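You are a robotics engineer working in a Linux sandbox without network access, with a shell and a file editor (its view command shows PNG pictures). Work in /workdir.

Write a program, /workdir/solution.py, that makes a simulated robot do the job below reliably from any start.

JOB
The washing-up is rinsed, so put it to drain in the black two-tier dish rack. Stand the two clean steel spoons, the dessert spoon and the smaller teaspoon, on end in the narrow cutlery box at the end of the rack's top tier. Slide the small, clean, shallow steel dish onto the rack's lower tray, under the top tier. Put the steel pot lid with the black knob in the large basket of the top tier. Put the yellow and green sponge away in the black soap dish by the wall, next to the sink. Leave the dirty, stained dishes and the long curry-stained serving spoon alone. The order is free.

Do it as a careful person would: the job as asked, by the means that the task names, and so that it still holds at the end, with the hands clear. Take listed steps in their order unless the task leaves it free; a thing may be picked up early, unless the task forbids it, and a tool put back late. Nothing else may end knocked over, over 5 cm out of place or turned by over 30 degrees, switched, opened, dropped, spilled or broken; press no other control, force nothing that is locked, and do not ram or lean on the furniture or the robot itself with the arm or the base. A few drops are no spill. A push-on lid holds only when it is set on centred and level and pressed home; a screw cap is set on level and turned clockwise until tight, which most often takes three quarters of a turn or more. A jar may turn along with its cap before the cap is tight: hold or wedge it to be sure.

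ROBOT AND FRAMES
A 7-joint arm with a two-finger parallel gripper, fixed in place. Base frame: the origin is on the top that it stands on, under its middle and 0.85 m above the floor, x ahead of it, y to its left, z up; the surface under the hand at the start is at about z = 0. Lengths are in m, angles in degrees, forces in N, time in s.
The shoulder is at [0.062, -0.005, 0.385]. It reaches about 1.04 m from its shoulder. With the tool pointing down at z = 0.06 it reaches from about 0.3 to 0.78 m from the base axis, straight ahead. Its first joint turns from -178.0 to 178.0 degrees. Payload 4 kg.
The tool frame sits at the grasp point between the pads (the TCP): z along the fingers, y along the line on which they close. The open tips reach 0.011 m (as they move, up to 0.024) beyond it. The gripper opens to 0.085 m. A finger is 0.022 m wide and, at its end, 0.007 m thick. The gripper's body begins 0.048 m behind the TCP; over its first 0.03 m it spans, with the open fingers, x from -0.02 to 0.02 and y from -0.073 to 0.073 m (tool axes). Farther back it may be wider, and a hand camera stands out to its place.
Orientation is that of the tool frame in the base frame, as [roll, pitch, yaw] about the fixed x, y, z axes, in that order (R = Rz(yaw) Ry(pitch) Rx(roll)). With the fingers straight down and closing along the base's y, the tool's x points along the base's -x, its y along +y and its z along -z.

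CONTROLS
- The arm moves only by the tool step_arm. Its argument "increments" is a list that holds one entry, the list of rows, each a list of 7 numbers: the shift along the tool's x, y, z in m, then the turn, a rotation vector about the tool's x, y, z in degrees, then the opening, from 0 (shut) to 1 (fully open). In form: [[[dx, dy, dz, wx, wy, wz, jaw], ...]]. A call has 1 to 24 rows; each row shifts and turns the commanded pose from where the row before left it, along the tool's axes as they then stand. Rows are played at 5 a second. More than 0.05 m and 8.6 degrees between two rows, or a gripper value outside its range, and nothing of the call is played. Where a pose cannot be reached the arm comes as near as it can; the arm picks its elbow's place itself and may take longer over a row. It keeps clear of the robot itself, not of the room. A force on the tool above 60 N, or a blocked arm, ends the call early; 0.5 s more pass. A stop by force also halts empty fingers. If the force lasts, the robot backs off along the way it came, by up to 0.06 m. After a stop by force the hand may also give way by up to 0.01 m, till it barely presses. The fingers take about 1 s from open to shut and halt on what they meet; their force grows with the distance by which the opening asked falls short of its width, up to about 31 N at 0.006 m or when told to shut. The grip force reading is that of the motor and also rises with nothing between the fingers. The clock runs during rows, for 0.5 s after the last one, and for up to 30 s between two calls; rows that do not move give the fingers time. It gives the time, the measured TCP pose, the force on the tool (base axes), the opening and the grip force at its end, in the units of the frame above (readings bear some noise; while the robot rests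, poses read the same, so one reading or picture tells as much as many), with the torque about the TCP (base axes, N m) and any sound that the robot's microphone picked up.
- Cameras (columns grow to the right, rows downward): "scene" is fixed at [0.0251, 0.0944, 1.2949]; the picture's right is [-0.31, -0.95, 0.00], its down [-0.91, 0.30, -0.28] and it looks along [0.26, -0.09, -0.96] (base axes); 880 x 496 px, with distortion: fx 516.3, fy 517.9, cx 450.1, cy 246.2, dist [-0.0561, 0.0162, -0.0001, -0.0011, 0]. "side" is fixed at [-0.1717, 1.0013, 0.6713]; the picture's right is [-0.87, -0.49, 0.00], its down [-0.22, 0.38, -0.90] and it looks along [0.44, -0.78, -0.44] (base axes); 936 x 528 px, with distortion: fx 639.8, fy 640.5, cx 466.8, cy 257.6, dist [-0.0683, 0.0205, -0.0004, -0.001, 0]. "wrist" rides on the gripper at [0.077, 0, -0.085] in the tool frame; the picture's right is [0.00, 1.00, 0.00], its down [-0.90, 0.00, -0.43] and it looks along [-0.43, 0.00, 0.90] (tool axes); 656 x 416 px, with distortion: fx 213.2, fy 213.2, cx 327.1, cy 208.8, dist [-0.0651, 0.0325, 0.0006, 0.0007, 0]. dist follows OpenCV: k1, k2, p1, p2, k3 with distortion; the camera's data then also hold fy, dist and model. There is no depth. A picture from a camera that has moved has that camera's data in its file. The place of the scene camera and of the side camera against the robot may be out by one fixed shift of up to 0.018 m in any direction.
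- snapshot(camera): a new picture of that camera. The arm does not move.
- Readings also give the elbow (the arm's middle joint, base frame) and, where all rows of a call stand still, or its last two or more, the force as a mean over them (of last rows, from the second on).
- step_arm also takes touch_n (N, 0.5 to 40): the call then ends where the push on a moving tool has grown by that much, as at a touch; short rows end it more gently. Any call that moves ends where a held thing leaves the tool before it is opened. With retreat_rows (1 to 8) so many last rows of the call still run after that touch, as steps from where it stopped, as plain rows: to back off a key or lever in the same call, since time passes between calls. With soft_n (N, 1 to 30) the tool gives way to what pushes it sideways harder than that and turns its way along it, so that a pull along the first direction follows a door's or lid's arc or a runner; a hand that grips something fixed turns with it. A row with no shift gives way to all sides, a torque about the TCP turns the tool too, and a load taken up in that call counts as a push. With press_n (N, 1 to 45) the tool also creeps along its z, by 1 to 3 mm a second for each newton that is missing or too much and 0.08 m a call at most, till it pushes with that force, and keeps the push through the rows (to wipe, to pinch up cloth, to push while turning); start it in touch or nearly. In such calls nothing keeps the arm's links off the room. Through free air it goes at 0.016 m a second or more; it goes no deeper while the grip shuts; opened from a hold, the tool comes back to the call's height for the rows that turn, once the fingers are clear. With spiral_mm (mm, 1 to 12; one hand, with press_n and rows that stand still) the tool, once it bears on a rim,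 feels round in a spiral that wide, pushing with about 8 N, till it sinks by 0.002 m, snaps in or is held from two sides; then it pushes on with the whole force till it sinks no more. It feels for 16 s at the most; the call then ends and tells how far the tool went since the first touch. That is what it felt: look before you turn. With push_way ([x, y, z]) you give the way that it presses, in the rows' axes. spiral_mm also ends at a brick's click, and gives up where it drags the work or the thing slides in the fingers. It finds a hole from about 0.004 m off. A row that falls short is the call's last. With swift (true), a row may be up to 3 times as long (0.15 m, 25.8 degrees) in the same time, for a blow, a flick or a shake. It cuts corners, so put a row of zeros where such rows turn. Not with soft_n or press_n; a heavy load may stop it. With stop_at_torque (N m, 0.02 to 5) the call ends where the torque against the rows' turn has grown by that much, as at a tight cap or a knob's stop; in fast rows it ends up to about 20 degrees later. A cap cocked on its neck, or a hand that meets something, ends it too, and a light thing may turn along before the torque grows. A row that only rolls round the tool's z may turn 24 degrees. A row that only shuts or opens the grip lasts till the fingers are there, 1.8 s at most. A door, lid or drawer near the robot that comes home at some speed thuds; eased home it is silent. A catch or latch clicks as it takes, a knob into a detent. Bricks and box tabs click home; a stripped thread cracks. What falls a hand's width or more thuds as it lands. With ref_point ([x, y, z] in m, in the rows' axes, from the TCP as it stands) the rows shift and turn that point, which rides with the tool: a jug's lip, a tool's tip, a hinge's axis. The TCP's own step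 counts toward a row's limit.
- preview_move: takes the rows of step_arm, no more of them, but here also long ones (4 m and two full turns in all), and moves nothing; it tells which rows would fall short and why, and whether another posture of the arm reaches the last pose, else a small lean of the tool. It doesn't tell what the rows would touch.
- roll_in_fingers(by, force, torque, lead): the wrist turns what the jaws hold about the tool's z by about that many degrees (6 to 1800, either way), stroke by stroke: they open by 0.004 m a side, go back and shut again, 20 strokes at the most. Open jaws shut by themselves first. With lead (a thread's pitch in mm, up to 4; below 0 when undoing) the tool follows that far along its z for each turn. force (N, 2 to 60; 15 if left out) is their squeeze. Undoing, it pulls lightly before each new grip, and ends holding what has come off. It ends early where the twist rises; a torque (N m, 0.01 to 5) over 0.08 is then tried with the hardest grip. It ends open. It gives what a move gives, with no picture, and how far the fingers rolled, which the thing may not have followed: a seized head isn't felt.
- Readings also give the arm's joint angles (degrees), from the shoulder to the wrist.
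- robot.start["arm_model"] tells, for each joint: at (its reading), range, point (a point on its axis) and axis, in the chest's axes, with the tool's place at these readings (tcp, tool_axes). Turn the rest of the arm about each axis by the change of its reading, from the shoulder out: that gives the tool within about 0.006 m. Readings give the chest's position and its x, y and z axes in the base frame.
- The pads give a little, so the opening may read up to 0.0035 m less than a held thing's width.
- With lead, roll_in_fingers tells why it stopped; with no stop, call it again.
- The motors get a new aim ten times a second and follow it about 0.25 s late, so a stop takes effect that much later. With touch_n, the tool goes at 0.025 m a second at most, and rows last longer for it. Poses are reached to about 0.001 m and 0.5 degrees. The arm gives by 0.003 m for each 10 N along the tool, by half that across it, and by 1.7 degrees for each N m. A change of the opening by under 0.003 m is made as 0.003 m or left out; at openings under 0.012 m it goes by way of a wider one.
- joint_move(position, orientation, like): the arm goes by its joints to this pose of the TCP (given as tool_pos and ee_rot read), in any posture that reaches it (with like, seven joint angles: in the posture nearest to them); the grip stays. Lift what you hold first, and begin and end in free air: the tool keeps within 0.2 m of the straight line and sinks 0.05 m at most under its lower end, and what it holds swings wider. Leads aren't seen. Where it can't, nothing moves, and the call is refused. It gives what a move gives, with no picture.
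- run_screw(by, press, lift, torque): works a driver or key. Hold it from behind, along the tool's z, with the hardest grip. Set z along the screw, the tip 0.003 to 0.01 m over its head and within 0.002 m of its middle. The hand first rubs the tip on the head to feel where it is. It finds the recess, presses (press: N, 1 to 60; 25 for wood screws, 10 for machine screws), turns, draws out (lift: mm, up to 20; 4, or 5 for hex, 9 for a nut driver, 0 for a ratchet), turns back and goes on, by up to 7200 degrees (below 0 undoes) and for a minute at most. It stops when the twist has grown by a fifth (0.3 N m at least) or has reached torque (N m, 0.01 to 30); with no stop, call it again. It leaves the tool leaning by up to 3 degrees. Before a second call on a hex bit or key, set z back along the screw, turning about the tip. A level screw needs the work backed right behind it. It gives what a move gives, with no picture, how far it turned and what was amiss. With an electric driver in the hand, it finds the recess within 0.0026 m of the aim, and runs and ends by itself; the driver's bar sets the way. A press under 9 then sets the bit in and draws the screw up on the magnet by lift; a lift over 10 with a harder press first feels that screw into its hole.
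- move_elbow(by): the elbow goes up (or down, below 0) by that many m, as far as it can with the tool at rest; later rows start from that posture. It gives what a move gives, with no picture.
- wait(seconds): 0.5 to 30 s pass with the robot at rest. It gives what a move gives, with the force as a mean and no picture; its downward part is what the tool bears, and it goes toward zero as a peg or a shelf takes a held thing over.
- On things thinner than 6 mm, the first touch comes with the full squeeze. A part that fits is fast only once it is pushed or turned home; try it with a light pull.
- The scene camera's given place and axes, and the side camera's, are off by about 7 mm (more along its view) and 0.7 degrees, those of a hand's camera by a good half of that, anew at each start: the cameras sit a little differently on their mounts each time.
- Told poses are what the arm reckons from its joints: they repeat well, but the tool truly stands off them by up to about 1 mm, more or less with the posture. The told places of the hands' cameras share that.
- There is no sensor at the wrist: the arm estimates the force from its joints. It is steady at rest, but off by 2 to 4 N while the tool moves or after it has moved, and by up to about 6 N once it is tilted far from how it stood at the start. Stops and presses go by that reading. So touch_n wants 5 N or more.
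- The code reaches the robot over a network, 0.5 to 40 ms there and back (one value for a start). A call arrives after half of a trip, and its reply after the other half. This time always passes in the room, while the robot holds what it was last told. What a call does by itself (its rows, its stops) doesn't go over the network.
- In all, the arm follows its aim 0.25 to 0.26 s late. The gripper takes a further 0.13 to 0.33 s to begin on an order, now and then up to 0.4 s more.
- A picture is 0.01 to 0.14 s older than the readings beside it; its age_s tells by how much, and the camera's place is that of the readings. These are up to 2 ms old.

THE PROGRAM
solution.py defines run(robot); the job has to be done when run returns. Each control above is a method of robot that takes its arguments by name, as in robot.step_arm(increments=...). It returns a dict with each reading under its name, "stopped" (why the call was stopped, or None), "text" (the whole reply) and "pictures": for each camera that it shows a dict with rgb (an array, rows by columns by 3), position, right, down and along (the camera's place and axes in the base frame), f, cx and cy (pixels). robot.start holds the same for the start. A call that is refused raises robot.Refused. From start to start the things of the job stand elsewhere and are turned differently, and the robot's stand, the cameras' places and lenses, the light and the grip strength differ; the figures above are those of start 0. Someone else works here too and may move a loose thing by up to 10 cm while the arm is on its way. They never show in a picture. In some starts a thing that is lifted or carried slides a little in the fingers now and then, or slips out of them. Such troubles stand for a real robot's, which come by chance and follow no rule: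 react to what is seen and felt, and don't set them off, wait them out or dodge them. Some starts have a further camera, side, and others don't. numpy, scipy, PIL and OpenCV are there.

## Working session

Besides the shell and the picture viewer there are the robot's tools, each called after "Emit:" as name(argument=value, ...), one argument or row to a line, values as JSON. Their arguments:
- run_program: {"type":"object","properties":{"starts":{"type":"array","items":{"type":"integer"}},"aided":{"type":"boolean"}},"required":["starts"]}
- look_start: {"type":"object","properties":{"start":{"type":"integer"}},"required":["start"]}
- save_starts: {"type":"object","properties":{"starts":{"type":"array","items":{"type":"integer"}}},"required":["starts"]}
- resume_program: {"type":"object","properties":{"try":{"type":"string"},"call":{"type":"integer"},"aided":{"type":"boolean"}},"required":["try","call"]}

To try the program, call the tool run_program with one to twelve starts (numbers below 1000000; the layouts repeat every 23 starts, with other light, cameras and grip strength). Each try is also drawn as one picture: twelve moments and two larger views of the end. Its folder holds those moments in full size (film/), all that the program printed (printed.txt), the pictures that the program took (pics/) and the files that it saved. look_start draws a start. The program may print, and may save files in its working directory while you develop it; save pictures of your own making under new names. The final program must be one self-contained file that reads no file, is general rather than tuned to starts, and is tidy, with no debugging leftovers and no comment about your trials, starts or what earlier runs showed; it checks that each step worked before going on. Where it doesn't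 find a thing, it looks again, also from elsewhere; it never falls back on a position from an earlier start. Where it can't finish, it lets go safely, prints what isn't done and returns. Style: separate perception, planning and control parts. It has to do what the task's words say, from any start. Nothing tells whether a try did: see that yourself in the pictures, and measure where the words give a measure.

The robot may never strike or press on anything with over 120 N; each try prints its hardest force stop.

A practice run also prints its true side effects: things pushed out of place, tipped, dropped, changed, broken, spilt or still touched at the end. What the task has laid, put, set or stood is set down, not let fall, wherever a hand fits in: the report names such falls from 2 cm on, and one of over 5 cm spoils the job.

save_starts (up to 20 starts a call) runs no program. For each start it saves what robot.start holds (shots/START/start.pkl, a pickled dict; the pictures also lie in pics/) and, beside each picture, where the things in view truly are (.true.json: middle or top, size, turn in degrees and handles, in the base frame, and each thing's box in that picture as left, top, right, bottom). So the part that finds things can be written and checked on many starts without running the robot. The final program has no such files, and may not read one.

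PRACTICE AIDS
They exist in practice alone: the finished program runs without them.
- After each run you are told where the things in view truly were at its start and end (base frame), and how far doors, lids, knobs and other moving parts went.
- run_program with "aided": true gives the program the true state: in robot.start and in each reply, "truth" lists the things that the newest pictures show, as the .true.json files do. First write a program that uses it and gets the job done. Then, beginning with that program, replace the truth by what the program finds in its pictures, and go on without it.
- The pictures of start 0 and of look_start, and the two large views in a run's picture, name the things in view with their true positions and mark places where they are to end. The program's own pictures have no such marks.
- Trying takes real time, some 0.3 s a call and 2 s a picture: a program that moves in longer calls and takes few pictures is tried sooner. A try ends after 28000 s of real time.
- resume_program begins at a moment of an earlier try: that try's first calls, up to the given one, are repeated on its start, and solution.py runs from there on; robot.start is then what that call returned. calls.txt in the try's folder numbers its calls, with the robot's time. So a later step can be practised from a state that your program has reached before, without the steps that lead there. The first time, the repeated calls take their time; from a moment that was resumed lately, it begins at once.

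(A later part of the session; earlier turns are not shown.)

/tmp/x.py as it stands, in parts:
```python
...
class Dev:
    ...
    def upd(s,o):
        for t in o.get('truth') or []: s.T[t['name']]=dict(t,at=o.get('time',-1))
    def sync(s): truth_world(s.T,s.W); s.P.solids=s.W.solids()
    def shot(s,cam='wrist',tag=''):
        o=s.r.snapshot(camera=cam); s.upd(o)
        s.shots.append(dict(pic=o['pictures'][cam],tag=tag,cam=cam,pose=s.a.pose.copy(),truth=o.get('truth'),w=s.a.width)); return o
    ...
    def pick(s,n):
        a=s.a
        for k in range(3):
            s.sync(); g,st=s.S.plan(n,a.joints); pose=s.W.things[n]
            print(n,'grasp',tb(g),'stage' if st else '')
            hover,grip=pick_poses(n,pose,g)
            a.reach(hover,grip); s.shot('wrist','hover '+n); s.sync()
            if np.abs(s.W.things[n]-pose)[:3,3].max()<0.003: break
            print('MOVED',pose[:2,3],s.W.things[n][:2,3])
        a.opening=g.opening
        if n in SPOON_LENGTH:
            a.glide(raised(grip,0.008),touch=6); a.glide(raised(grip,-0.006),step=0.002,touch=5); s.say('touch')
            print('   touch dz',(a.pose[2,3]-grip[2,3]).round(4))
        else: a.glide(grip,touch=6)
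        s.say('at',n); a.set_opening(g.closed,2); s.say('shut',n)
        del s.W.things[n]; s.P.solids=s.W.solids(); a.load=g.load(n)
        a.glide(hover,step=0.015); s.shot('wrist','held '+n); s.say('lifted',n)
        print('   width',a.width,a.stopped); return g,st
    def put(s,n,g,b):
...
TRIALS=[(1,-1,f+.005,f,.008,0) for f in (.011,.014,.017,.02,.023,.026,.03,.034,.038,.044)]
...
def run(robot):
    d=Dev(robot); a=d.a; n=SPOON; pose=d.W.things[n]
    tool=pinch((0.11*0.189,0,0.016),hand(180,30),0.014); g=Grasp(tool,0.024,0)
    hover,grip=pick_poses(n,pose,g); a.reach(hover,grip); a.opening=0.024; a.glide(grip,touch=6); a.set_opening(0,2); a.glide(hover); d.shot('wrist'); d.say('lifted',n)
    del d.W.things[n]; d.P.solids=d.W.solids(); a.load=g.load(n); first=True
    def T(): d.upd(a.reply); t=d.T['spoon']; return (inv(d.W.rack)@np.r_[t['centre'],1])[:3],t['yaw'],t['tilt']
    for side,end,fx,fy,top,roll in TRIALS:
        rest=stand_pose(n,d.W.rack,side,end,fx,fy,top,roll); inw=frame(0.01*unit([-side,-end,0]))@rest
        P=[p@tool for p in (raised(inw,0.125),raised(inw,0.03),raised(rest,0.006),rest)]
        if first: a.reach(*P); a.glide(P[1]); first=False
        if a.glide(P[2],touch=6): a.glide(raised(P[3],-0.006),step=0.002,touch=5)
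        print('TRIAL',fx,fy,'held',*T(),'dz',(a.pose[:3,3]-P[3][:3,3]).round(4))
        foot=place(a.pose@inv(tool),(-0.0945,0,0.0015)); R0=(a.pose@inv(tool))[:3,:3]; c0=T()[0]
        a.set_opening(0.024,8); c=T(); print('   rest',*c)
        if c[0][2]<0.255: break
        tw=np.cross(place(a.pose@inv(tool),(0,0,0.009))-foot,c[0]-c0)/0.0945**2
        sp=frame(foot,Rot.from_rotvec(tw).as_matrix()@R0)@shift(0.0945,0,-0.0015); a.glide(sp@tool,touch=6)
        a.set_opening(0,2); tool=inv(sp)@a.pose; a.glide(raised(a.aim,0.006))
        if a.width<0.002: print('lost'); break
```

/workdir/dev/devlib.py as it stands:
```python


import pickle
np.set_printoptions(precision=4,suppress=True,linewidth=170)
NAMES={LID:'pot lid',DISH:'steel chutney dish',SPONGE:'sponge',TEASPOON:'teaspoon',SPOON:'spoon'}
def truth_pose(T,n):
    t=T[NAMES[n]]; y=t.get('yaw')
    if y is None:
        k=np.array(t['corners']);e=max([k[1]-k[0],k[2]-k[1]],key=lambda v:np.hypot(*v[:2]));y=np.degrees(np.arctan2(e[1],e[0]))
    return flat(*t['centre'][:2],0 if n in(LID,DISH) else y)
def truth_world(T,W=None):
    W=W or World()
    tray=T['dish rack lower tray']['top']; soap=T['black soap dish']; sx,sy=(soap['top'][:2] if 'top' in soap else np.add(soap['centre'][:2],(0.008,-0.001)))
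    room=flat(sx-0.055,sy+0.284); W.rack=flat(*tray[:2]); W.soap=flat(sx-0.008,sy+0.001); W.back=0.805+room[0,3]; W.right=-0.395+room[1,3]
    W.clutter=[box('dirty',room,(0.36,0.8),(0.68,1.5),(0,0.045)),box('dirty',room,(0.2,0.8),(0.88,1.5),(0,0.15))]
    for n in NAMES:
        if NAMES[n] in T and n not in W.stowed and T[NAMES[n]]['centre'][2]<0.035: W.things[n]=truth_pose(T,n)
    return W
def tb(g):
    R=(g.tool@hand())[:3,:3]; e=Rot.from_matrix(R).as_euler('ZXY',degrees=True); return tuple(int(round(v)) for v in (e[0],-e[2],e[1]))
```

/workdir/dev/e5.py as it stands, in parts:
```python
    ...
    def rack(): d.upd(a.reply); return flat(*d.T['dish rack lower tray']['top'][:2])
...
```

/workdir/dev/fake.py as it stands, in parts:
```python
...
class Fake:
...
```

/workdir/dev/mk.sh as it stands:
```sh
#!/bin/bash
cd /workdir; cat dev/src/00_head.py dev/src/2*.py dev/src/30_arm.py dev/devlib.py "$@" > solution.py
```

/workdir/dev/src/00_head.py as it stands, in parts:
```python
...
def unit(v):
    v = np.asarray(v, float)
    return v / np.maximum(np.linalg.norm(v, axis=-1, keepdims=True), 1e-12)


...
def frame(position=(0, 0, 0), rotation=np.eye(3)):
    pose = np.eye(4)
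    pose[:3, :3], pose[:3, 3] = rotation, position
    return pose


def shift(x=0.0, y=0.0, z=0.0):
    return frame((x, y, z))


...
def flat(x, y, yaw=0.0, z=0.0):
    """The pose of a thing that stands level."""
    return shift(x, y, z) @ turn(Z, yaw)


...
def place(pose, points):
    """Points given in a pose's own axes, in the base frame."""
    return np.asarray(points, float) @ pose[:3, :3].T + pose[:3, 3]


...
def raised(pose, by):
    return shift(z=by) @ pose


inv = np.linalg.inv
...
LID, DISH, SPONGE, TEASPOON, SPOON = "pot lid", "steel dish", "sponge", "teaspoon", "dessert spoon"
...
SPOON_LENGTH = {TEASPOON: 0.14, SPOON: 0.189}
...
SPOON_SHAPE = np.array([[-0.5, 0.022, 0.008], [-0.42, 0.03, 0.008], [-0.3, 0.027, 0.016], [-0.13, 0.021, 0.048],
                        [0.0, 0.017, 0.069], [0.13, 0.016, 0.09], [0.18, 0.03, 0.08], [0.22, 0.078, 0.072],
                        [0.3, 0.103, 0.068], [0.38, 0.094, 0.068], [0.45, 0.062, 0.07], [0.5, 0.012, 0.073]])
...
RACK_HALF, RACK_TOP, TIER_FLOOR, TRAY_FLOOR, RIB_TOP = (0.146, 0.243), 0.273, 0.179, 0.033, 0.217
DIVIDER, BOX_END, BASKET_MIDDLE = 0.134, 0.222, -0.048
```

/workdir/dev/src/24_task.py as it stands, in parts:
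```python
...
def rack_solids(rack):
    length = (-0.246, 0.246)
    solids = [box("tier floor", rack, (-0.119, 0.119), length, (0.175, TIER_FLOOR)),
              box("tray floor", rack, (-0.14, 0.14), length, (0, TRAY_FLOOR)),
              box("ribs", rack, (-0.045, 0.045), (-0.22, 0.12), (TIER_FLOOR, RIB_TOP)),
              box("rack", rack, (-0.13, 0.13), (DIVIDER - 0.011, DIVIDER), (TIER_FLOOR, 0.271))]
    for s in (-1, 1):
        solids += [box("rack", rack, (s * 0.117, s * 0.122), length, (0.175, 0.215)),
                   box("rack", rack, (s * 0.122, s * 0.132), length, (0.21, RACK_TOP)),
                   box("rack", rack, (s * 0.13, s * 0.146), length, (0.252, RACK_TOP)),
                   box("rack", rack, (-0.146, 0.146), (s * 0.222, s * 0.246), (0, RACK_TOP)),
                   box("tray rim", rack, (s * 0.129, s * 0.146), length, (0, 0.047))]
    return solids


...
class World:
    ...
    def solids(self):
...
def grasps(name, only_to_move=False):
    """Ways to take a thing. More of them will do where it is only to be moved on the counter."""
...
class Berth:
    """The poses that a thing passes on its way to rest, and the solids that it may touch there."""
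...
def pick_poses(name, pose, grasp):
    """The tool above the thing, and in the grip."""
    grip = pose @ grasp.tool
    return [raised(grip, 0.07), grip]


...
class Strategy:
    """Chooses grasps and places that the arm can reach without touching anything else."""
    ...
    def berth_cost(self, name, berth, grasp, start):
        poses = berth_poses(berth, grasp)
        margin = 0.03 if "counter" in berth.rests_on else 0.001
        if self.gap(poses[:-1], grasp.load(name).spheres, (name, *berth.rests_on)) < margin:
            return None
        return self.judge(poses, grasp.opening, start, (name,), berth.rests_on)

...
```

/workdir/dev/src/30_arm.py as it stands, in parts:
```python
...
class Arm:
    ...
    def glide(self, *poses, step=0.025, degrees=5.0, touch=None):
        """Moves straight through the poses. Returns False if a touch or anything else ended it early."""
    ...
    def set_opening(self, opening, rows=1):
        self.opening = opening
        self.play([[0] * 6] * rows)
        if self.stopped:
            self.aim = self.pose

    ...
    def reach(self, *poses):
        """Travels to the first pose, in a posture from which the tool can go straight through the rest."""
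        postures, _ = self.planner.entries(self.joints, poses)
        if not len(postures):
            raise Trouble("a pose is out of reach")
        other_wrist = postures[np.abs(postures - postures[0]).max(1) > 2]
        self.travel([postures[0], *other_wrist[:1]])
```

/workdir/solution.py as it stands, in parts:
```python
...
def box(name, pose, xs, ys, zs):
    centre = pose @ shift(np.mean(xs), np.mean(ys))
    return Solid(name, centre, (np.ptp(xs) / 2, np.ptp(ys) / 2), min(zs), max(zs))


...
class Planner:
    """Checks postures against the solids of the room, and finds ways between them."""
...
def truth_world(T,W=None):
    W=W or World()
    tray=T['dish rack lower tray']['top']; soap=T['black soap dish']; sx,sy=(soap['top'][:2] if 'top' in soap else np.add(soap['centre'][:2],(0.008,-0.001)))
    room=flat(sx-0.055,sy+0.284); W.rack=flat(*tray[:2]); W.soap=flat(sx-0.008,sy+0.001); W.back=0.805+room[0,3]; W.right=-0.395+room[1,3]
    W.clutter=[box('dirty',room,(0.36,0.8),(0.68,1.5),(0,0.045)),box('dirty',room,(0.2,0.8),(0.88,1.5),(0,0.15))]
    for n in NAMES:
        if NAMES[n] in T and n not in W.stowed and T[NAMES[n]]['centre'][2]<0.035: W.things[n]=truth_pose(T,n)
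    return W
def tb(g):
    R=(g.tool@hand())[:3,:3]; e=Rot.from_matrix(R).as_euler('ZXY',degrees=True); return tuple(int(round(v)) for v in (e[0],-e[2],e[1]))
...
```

View /workdir/runs/014_start0/film.png

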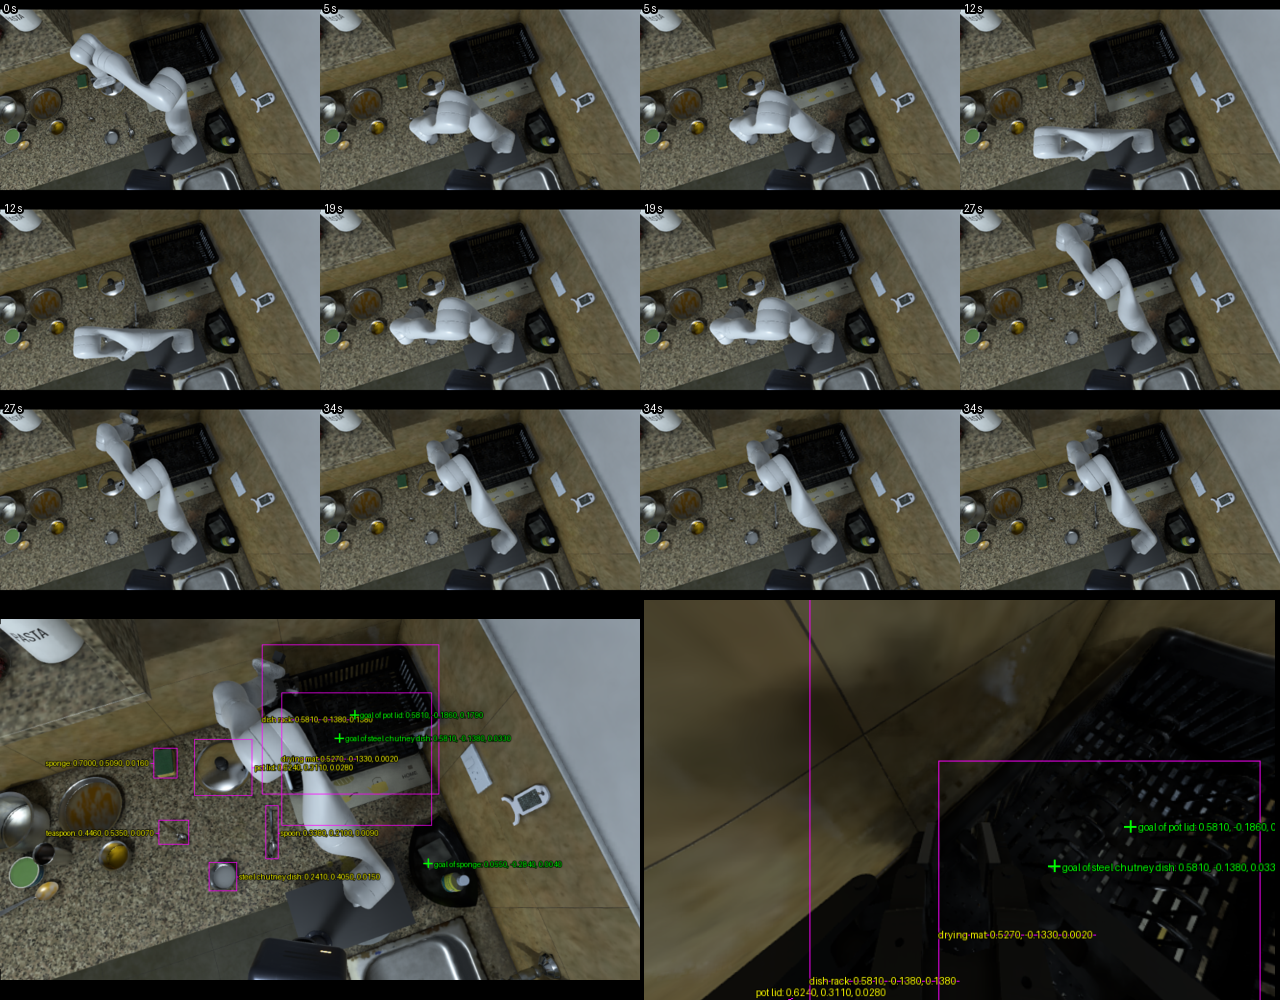

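```bash
cd /workdir; python3 - <<'E'
s=open('dev/e6.py').read()
s=s.replace("hover,grip=pick_poses(n,pose,g); a.reach(hover,grip); a.opening","""for k in range(3):
        pose=d.W.things[n]; hover,grip=pick_poses(n,pose,g); a.reach(hover,grip); d.shot('wrist'); d.sync()
        if np.abs(pose-d.W.things[n]).max()<0.003: break
    a.opening""")
open('dev/e6.py','w').write(s)
E
(cat dev/devcls.py; echo "TRIALS=[(1,-1,f+.005,f,.008,0) for f in (.011,.014,.017,.02,.023,.026,.03,.034,.038,.044)]"; cat dev/e6.py) > /tmp/x.py; dev/mk.sh /tmp/x.py
```

```text
(no output)
```

Emit:
run_program(
  starts=[0],
  aided=true,
)

```text
start 0: the program ran to its end; ended at 46 s after 23 calls; force stops 0; side effects: none; picture: runs/015_start0/film.png
truly, at the start (base frame, m): spoon middle [0.293, 0.274, 0.009], turned 179.0 degrees; dish rack cutlery box top [0.581, 0.039, 0.179], turned 180.0 degrees; teaspoon middle [0.446, 0.535, 0.007], turned -144.0 degrees; steel chutney dish middle [0.241, 0.405, 0.015], turned 68.0 degrees; dish rack lower tray top [0.581, -0.138, 0.033], turned 180.0 degrees; pot lid middle [0.624, 0.311, 0.028], turned 101.0 degrees; dish rack top basket top [0.581, -0.186, 0.179], turned 180.0 degrees; sponge middle [0.7, 0.509, 0.016]; black soap dish top [0.055, -0.284, 0.004], turned 180.0 degrees; canister middle [0.65, 0.43, 0.773], turned -97.0 degrees
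truly, at the end (base frame, m): spoon middle [0.769, -0.149, 0.01], turned 80.0 degrees; teaspoon middle [0.446, 0.535, 0.007], turned -144.0 degrees; steel chutney dish middle [0.241, 0.405, 0.015], turned 68.0 degrees; dish rack lower tray top [0.581, -0.138, 0.033], turned 180.0 degrees; pot lid middle [0.624, 0.311, 0.028], turned 101.0 degrees; dish rack top basket top [0.581, -0.186, 0.179], turned 180.0 degrees; sponge middle [0.7, 0.509, 0.016]; black soap dish top [0.055, -0.284, 0.004], turned 180.0 degrees; dish rack middle [0.581, -0.138, 0.138], turned 180.0 degrees; drying mat middle [0.527, -0.133, 0.002], turned 180.0 degrees
lifted    t15 [0.2651, 0.2743, 0.0984] F [0.4, -0.5, -0.3] w 0.0067 30.4   | [0.291, 0.274, 0.08] inhand [-13   0  29] yaw 179.0 tilt 4
TRIAL 0.016 0.011 held [0.124 0.136 0.273] -33.0 78 dz [ 0.0005  0.     -0.0018]
   rest [0.138 0.14  0.273] -12.0 35
TRIAL 0.019 0.014 held [0.134 0.12  0.278] -56.0 91 dz [-0.0006  0.0006 -0.0052]
   rest [0.147 0.123 0.269] -35.0 33
lost
```

```bash
cd /workdir
cat > dev/e7.py <<'E'
def stand_pose(name,rack,x,foot,top,lat):
    L,h=SPOON_LENGTH[name],0.0914
    tip=SPOON_SHAPE[-1]*[1,0,1]*L; at=np.array([tip[0]-h,0,L*np.interp(0.5-h/L,*SPOON_SHAPE.T[::2])]); sh=unit(tip-at)
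    own=frame(tip,np.column_stack([sh,Y,np.cross(sh,Y)]))
    f=np.array([x,0.13+foot,TIER_FLOOR]); up=np.array([x+h*np.tan(np.radians(lat)),0.13+top,TIER_FLOOR+h])
    ax=unit(f-up); z=unit(Y-ax*ax[1])
    return rack@frame(f,np.column_stack([ax,np.cross(z,ax),z]))@inv(own)
def run(robot):
    d=Dev(robot); a=d.a; n=WHICH; g0,st=d.pick(n)
    if st: d.put(n,g0,st); g0,st=d.pick(n)
    tool=g0.tool; first=True; L=SPOON_LENGTH[n]; tip=SPOON_SHAPE[-1]*[1,0,1]*L; mid=np.array([0,0,0.0475*L])
    def T(): d.upd(a.reply); t=d.T[NAMES[n]]; return (inv(d.W.rack)@np.r_[t['centre'],1])[:3],t['yaw'],t['tilt']
    for foot,top,lat in TRIALS:
        rest=stand_pose(n,d.W.rack,0.0,foot,top,lat); inw=shift(y=0.015)@rest
        P=[p@tool for p in (raised(inw,0.125),raised(inw,0.03),raised(rest,0.006),rest)]
        if first: a.reach(*P); a.glide(P[1]); first=False; d.shot('wrist')
        if a.glide(P[2],touch=6): a.glide(raised(P[3],-0.006),step=0.002,touch=5)
        print('TRIAL',foot,top,lat,'held',*T(),'dz',round(a.pose[2,3]-P[3][2,3],4),end=' ')
        sp=a.pose@inv(tool); f=place(sp,tip); c0=T()[0]
        a.set_opening(0.04,10); c=T(); print('   rest',*c)
        if c[2]<60: break
        tw=np.cross(place(sp,mid)-f,c[0]-c0)/(L/2)**2
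        sp=frame(f,Rot.from_rotvec(tw).as_matrix()@sp[:3,:3])@shift(*-tip); a.glide(sp@g0.tool@shift(z=0.006),step=0.01)
        a.set_opening(0,2); tool=inv(sp)@a.pose; a.glide(raised(a.aim,0.006))
        if a.width<0.002: print('lost'); break
E
(cat dev/devcls.py; echo "Dev.QUIET=True;WHICH=SPOON;TRIALS=[(.016,.008,0),(.02,.008,0),(.02,.008,2),(.023,.008,0),(.026,.008,0),(.029,.008,0),(.032,.008,0),(.036,.008,0),(.04,.008,0),(.05,.008,0)]"; cat dev/e7.py) > /tmp/x.py; dev/mk.sh /tmp/x.py
```

```text
(no output)
```

Emit:
run_program(
  starts=[0],
  aided=true,
)

```text
start 0: the program crashed; ended at 18 s after 8 calls; force stops 0; side effects: dessert spoon is still touched; picture: runs/016_start0/film.png
truly, at the start (base frame, m): spoon middle [0.293, 0.274, 0.009], turned 179.0 degrees; dish rack cutlery box top [0.581, 0.039, 0.179], turned 180.0 degrees; teaspoon middle [0.446, 0.535, 0.007], turned -144.0 degrees; steel chutney dish middle [0.241, 0.405, 0.015], turned 68.0 degrees; dish rack lower tray top [0.581, -0.138, 0.033], turned 180.0 degrees; pot lid middle [0.624, 0.311, 0.028], turned 101.0 degrees; dish rack top basket top [0.581, -0.186, 0.179], turned 180.0 degrees; sponge middle [0.7, 0.509, 0.016]; black soap dish top [0.055, -0.284, 0.004], turned 180.0 degrees; canister middle [0.65, 0.43, 0.773], turned -97.0 degrees
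truly, at the end (base frame, m): spoon middle [0.293, 0.273, 0.079], turned 180.0 degrees; dish rack cutlery box top [0.581, 0.039, 0.179], turned 180.0 degrees; teaspoon middle [0.446, 0.535, 0.007], turned -144.0 degrees; steel chutney dish middle [0.241, 0.405, 0.015], turned 68.0 degrees; dish rack lower tray top [0.581, -0.138, 0.033], turned 180.0 degrees; pot lid middle [0.624, 0.311, 0.028], turned 101.0 degrees; dish rack top basket top [0.581, -0.186, 0.179], turned 180.0 degrees; sponge middle [0.7, 0.509, 0.016]; black soap dish top [0.055, -0.284, 0.004], turned 180.0 degrees
dessert spoon grasp (0, 30, 0) 
   touch dz -0.0006
   width 0.0107 None
Traceback (most recent call last):
  File "solution.py", line 896, in run
    if first: a.reach(*P); a.glide(P[1]); first=False; d.shot('wrist')
              ~~~~~~~^^^^
  File "solution.py", line 801, in reach
    raise Trouble("a pose is out of reach")
<run_path>.Trouble: a pose is out of reach
```

```bash
cd /workdir; python3 - <<'E'
s=open('dev/src/00_head.py').read()
s=s.replace("DIVIDER, BOX_END, BASKET_MIDDLE = 0.134, 0.222, -0.048","DIVIDER, BOX_END, BASKET_MIDDLE = 0.13, 0.229, -0.048")
open('dev/src/00_head.py','w').write(s)
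s=open('dev/src/24_task.py').read()
s=s.replace("(DIVIDER - 0.011, DIVIDER)","(DIVIDER - 0.007, DIVIDER)")
a=s.index('        solids += [box("rack", rack, (s * 0.117'); b=s.index('    return solids',a)
s=s[:a]+'''        solids += [box("rack", rack, (s * 0.122, s * 0.128), length, (0.175, 0.22)),
                   box("rack", rack, (s * 0.126, s * 0.133), length, (0.21, RACK_TOP)),
                   box("rack", rack, (s * 0.13, s * 0.146), length, (0.252, RACK_TOP)),
                   box("rack", rack, (-0.146, 0.146), (s * 0.223, s * 0.246), (0, 0.22)),
                   box("rack", rack, (-0.146, 0.146), (s * 0.228, s * 0.246), (0.21, RACK_TOP)),
                   box("tray rim", rack, (s * 0.129, s * 0.146), length, (0, 0.047))]
'''+s[b:]
open('dev/src/24_task.py','w').write(s)
E
dev/mk.sh; cat > dev/t4.py <<'E'
import sys,time; sys.path.insert(0,'dev')
M={}; exec(open('solution.py').read(),M); globals().update(M)
from fake import Fake
def way(name,rack,x,wall,facing,foot=0.022,top=0.008):
    L,h=SPOON_LENGTH[name],0.0914 if wall<0 else 0.094
    tip=SPOON_SHAPE[-1]*[1,0,1]*L; at=np.array([tip[0]-h,0,L*np.interp(0.5-h/L,*SPOON_SHAPE.T[::2])]); sh=unit(tip-at)
    own=frame(tip,np.column_stack([sh,Y,np.cross(sh,Y)])); y0=DIVIDER if wall<0 else BOX_END
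    f=np.array([x,y0-wall*foot,TIER_FLOOR]); up=np.array([x,y0-wall*top,TIER_FLOOR+h]); ax=unit(f-up); z=facing*unit(Y-ax*ax[1])
    rest=rack@frame(f,np.column_stack([ax,np.cross(z,ax),z]))@inv(own); inw=shift(y=-wall*0.015)@rest
    return Berth([raised(inw,0.12),raised(inw,0.03),raised(rest,0.006),rest],('tier floor',))
seen={}
for i in range(23):
    r=Fake(i,M); T={t['name']:t for t in r.start['truth']}; W=truth_world(T); seen[(round(W.back,2),round(W.right,2),round(W.rack[0,3],3))]=i
print(sorted(seen.items()))
for i in map(int,sys.argv[1:]):
    r=Fake(i,M); T={t['name']:t for t in r.start['truth']}; W=truth_world(T); W.things={}; W.stowed={LID:W.rack@flat(0,BASKET_MIDDLE,0,0.222)}; P=Planner(r.K); S=Strategy(P,W); P.solids=W.solids()
    print(i,W.rack[:2,3],W.back)
    for n in (TEASPOON,SPOON):
      for wall,facing in ((-1,1),(1,1),(1,-1),(-1,-1)):
        o=[]
        for g in [g for g in grasps(n) if tb(g)[2]==0]:
            o.append((tb(g)[:2],''.join('#' if S.berth_cost(n,way(n,W.rack,x,wall,facing),g,r.q) is not None else '.' for x in (-0.09,-0.045,0,0.045,0.09))))
        print(f'  {n:14s} wall {wall:2d} hand side {facing:2d}',*[f'{a}{b}' for a,b in sorted(o)])
E
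python3 dev/t4.py 0 1 2
```

```text
[((np.float64(0.76), np.float64(-0.45), np.float64(0.531)), 11), ((np.float64(0.76), np.float64(-0.45), np.float64(0.543)), 1), ((np.float64(0.76), np.float64(-0.45), np.float64(0.547)), 15), ((np.float64(0.76), np.float64(-0.45), np.float64(0.593)), 16), ((np.float64(0.76), np.float64(-0.4), np.float64(0.546)), 18), ((np.float64(0.8), np.float64(-0.45), np.float64(0.577)), 9), ((np.float64(0.8), np.float64(-0.45), np.float64(0.579)), 12), ((np.float64(0.8), np.float64(-0.45), np.float64(0.582)), 6), ((np.float64(0.8), np.float64(-0.45), np.float64(0.597)), 13), ((np.float64(0.8), np.float64(-0.45), np.float64(0.599)), 8), ((np.float64(0.8), np.float64(-0.45), np.float64(0.603)), 14), ((np.float64(0.8), np.float64(-0.4), np.float64(0.578)), 2), ((np.float64(0.8), np.float64(-0.4), np.float64(0.58)), 7), ((np.float64(0.8), np.float64(-0.4), np.float64(0.581)), 0), ((np.float64(0.8), np.float64(-0.4), np.float64(0.584)), 19), ((np.float64(0.8), np.float64(-0.4), np.float64(0.586)), 4), ((np.float64(0.8), np.float64(-0.4), np.float64(0.591)), 22), ((np.float64(0.8), np.float64(-0.4), np.float64(0.593)), 20), ((np.float64(0.8), np.float64(-0.4), np.float64(0.596)), 10), ((np.float64(0.8), np.float64(-0.4), np.float64(0.61)), 21), ((np.float64(0.8), np.float64(-0.4), np.float64(0.648)), 17)]
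0 [ 0.581 -0.138] 0.805
  teaspoon       wall -1 hand side  1 (0, 10)..... (0, 20)##### (0, 30)##### (0, 40)..... (180, -45)..... (180, -35).....
  teaspoon       wall  1 hand side  1 (0, 10)..... (0, 20)..... (0, 30)..... (0, 40)..... (180, -45)..... (180, -35).....
  teaspoon       wall  1 hand side -1 (0, 10)##### (0, 20)##### (0, 30)##### (0, 40)##### (180, -45)##### (180, -35)#####
  teaspoon       wall -1 hand side -1 (0, 10)..... (0, 20)..... (0, 30)..... (0, 40)..... (180, -45)..... (180, -35).....
  dessert spoon  wall -1 hand side  1 (0, 10)##### (0, 20)##### (0, 30)..... (0, 40)..... (180, -45)##### (180, -35).....
  dessert spoon  wall  1 hand side  1 (0, 10)###.. (0, 20)###.. (0, 30)###.. (0, 40)###.. (180, -45)..... (180, -35)###..
  dessert spoon  wall  1 hand side -1 (0, 10)..... (0, 20)..... (0, 30)..... (0, 40)..... (180, -45)..... (180, -35).....
  dessert spoon  wall -1 hand side -1 (0, 10)..... (0, 20)..... (0, 30)..... (0, 40)..... (180, -45)##### (180, -35).....
1 [ 0.543 -0.188] 0.755
  teaspoon       wall -1 hand side  1 (0, 10)..... (0, 20)##### (0, 30)##### (0, 40)..... (180, -45)..... (180, -35).....
  teaspoon       wall  1 hand side  1 (0, 10)..... (0, 20)..... (0, 30)..... (0, 40)..... (180, -45)..... (180, -35).....
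  teaspoon       wall  1 hand side -1 (0, 10)##### (0, 20)##### (0, 30)##### (0, 40)##### (180, -45)##### (180, -35)#####
  teaspoon       wall -1 hand side -1 (0, 10)..... (0, 20)..... (0, 30)..... (0, 40)..... (180, -45)..... (180, -35).....
  dessert spoon  wall -1 hand side  1 (0, 10)##### (0, 20)##### (0, 30)..... (0, 40)..... (180, -45)##### (180, -35).....
  dessert spoon  wall  1 hand side  1 (0, 10)##### (0, 20)##### (0, 30)###.. (0, 40)###.. (180, -45)..... (180, -35)###..
  dessert spoon  wall  1 hand side -1 (0, 10)..... (0, 20)..... (0, 30)..... (0, 40)..... (180, -45)..... (180, -35).....
  dessert spoon  wall -1 hand side -1 (0, 10)..... (0, 20)..... (0, 30)..... (0, 40)..... (180, -45)##### (180, -35).....
2 [ 0.578 -0.138] 0.805
  teaspoon       wall -1 hand side  1 (0, 10)..... (0, 20)##### (0, 30)##### (0, 40)..... (180, -45)..... (180, -35).....
  teaspoon       wall  1 hand side  1 (0, 10)..... (0, 20)..... (0, 30)..... (0, 40)..... (180, -45)..... (180, -35).....
  teaspoon       wall  1 hand side -1 (0, 10)##### (0, 20)##### (0, 30)##### (0, 40)##### (180, -45)##### (180, -35)#####
  teaspoon       wall -1 hand side -1 (0, 10)..... (0, 20)..... (0, 30)..... (0, 40)..... (180, -45)..... (180, -35).....
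  dessert spoon  wall -1 hand side  1 (0, 10)##### (0, 20)##### (0, 30)..... (0, 40)..... (180, -45)##### (180, -35).....
  dessert spoon  wall  1 hand side  1 (0, 10)###.. (0, 20)###.. (0, 30)###.. (0, 40)###.. (180, -45)..... (180, -35)###..
  dessert spoon  wall  1 hand side -1 (0, 10)..... (0, 20)..... (0, 30)..... (0, 40)..... (180, -45)..... (180, -35).....
  dessert spoon  wall -1 hand side -1 (0, 10)..... (0, 20)..... (0, 30)..... (0, 40)..... (180, -45)##### (180, -35).....
```

```bash
cd /workdir; ls; ls dev dev/src; wc -l dev/src/*.py dev/*.py
```

```text
dev
pics
runs
shots
solution.py
start0
dev:
a1.py
base.py
base2.py
cal.py
cam.py
devcls.py
devlib.py
e1.py
e2.py
e3.py
e4.py
e5.py
e6.py
e7.py
fake.py
fakeall.sh
he0.npy
kin.py
m1.png
m2.png
mk.sh
mont.py
src
summ.py
summ.txt
summ2.py
t.py
t2.py
t3.py
t4.py

dev/src:
00_head.py
20_kin.py
22_plan.py
24_task.py
30_arm.py
   96 dev/src/00_head.py
  136 dev/src/20_kin.py
  162 dev/src/22_plan.py
  321 dev/src/24_task.py
   89 dev/src/30_arm.py
   58 dev/a1.py
   32 dev/base.py
   15 dev/base2.py
   50 dev/cal.py
   27 dev/cam.py
   56 dev/devcls.py
   20 dev/devlib.py
   24 dev/e1.py
   28 dev/e2.py
   39 dev/e3.py
   39 dev/e4.py
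   19 dev/e5.py
   29 dev/e6.py
   25 dev/e7.py
   28 dev/fake.py
   83 dev/kin.py
   13 dev/mont.py
   10 dev/summ.py
   16 dev/summ2.py
   15 dev/t.py
   10 dev/t2.py
   12 dev/t3.py
   23 dev/t4.py
 1475 total
```

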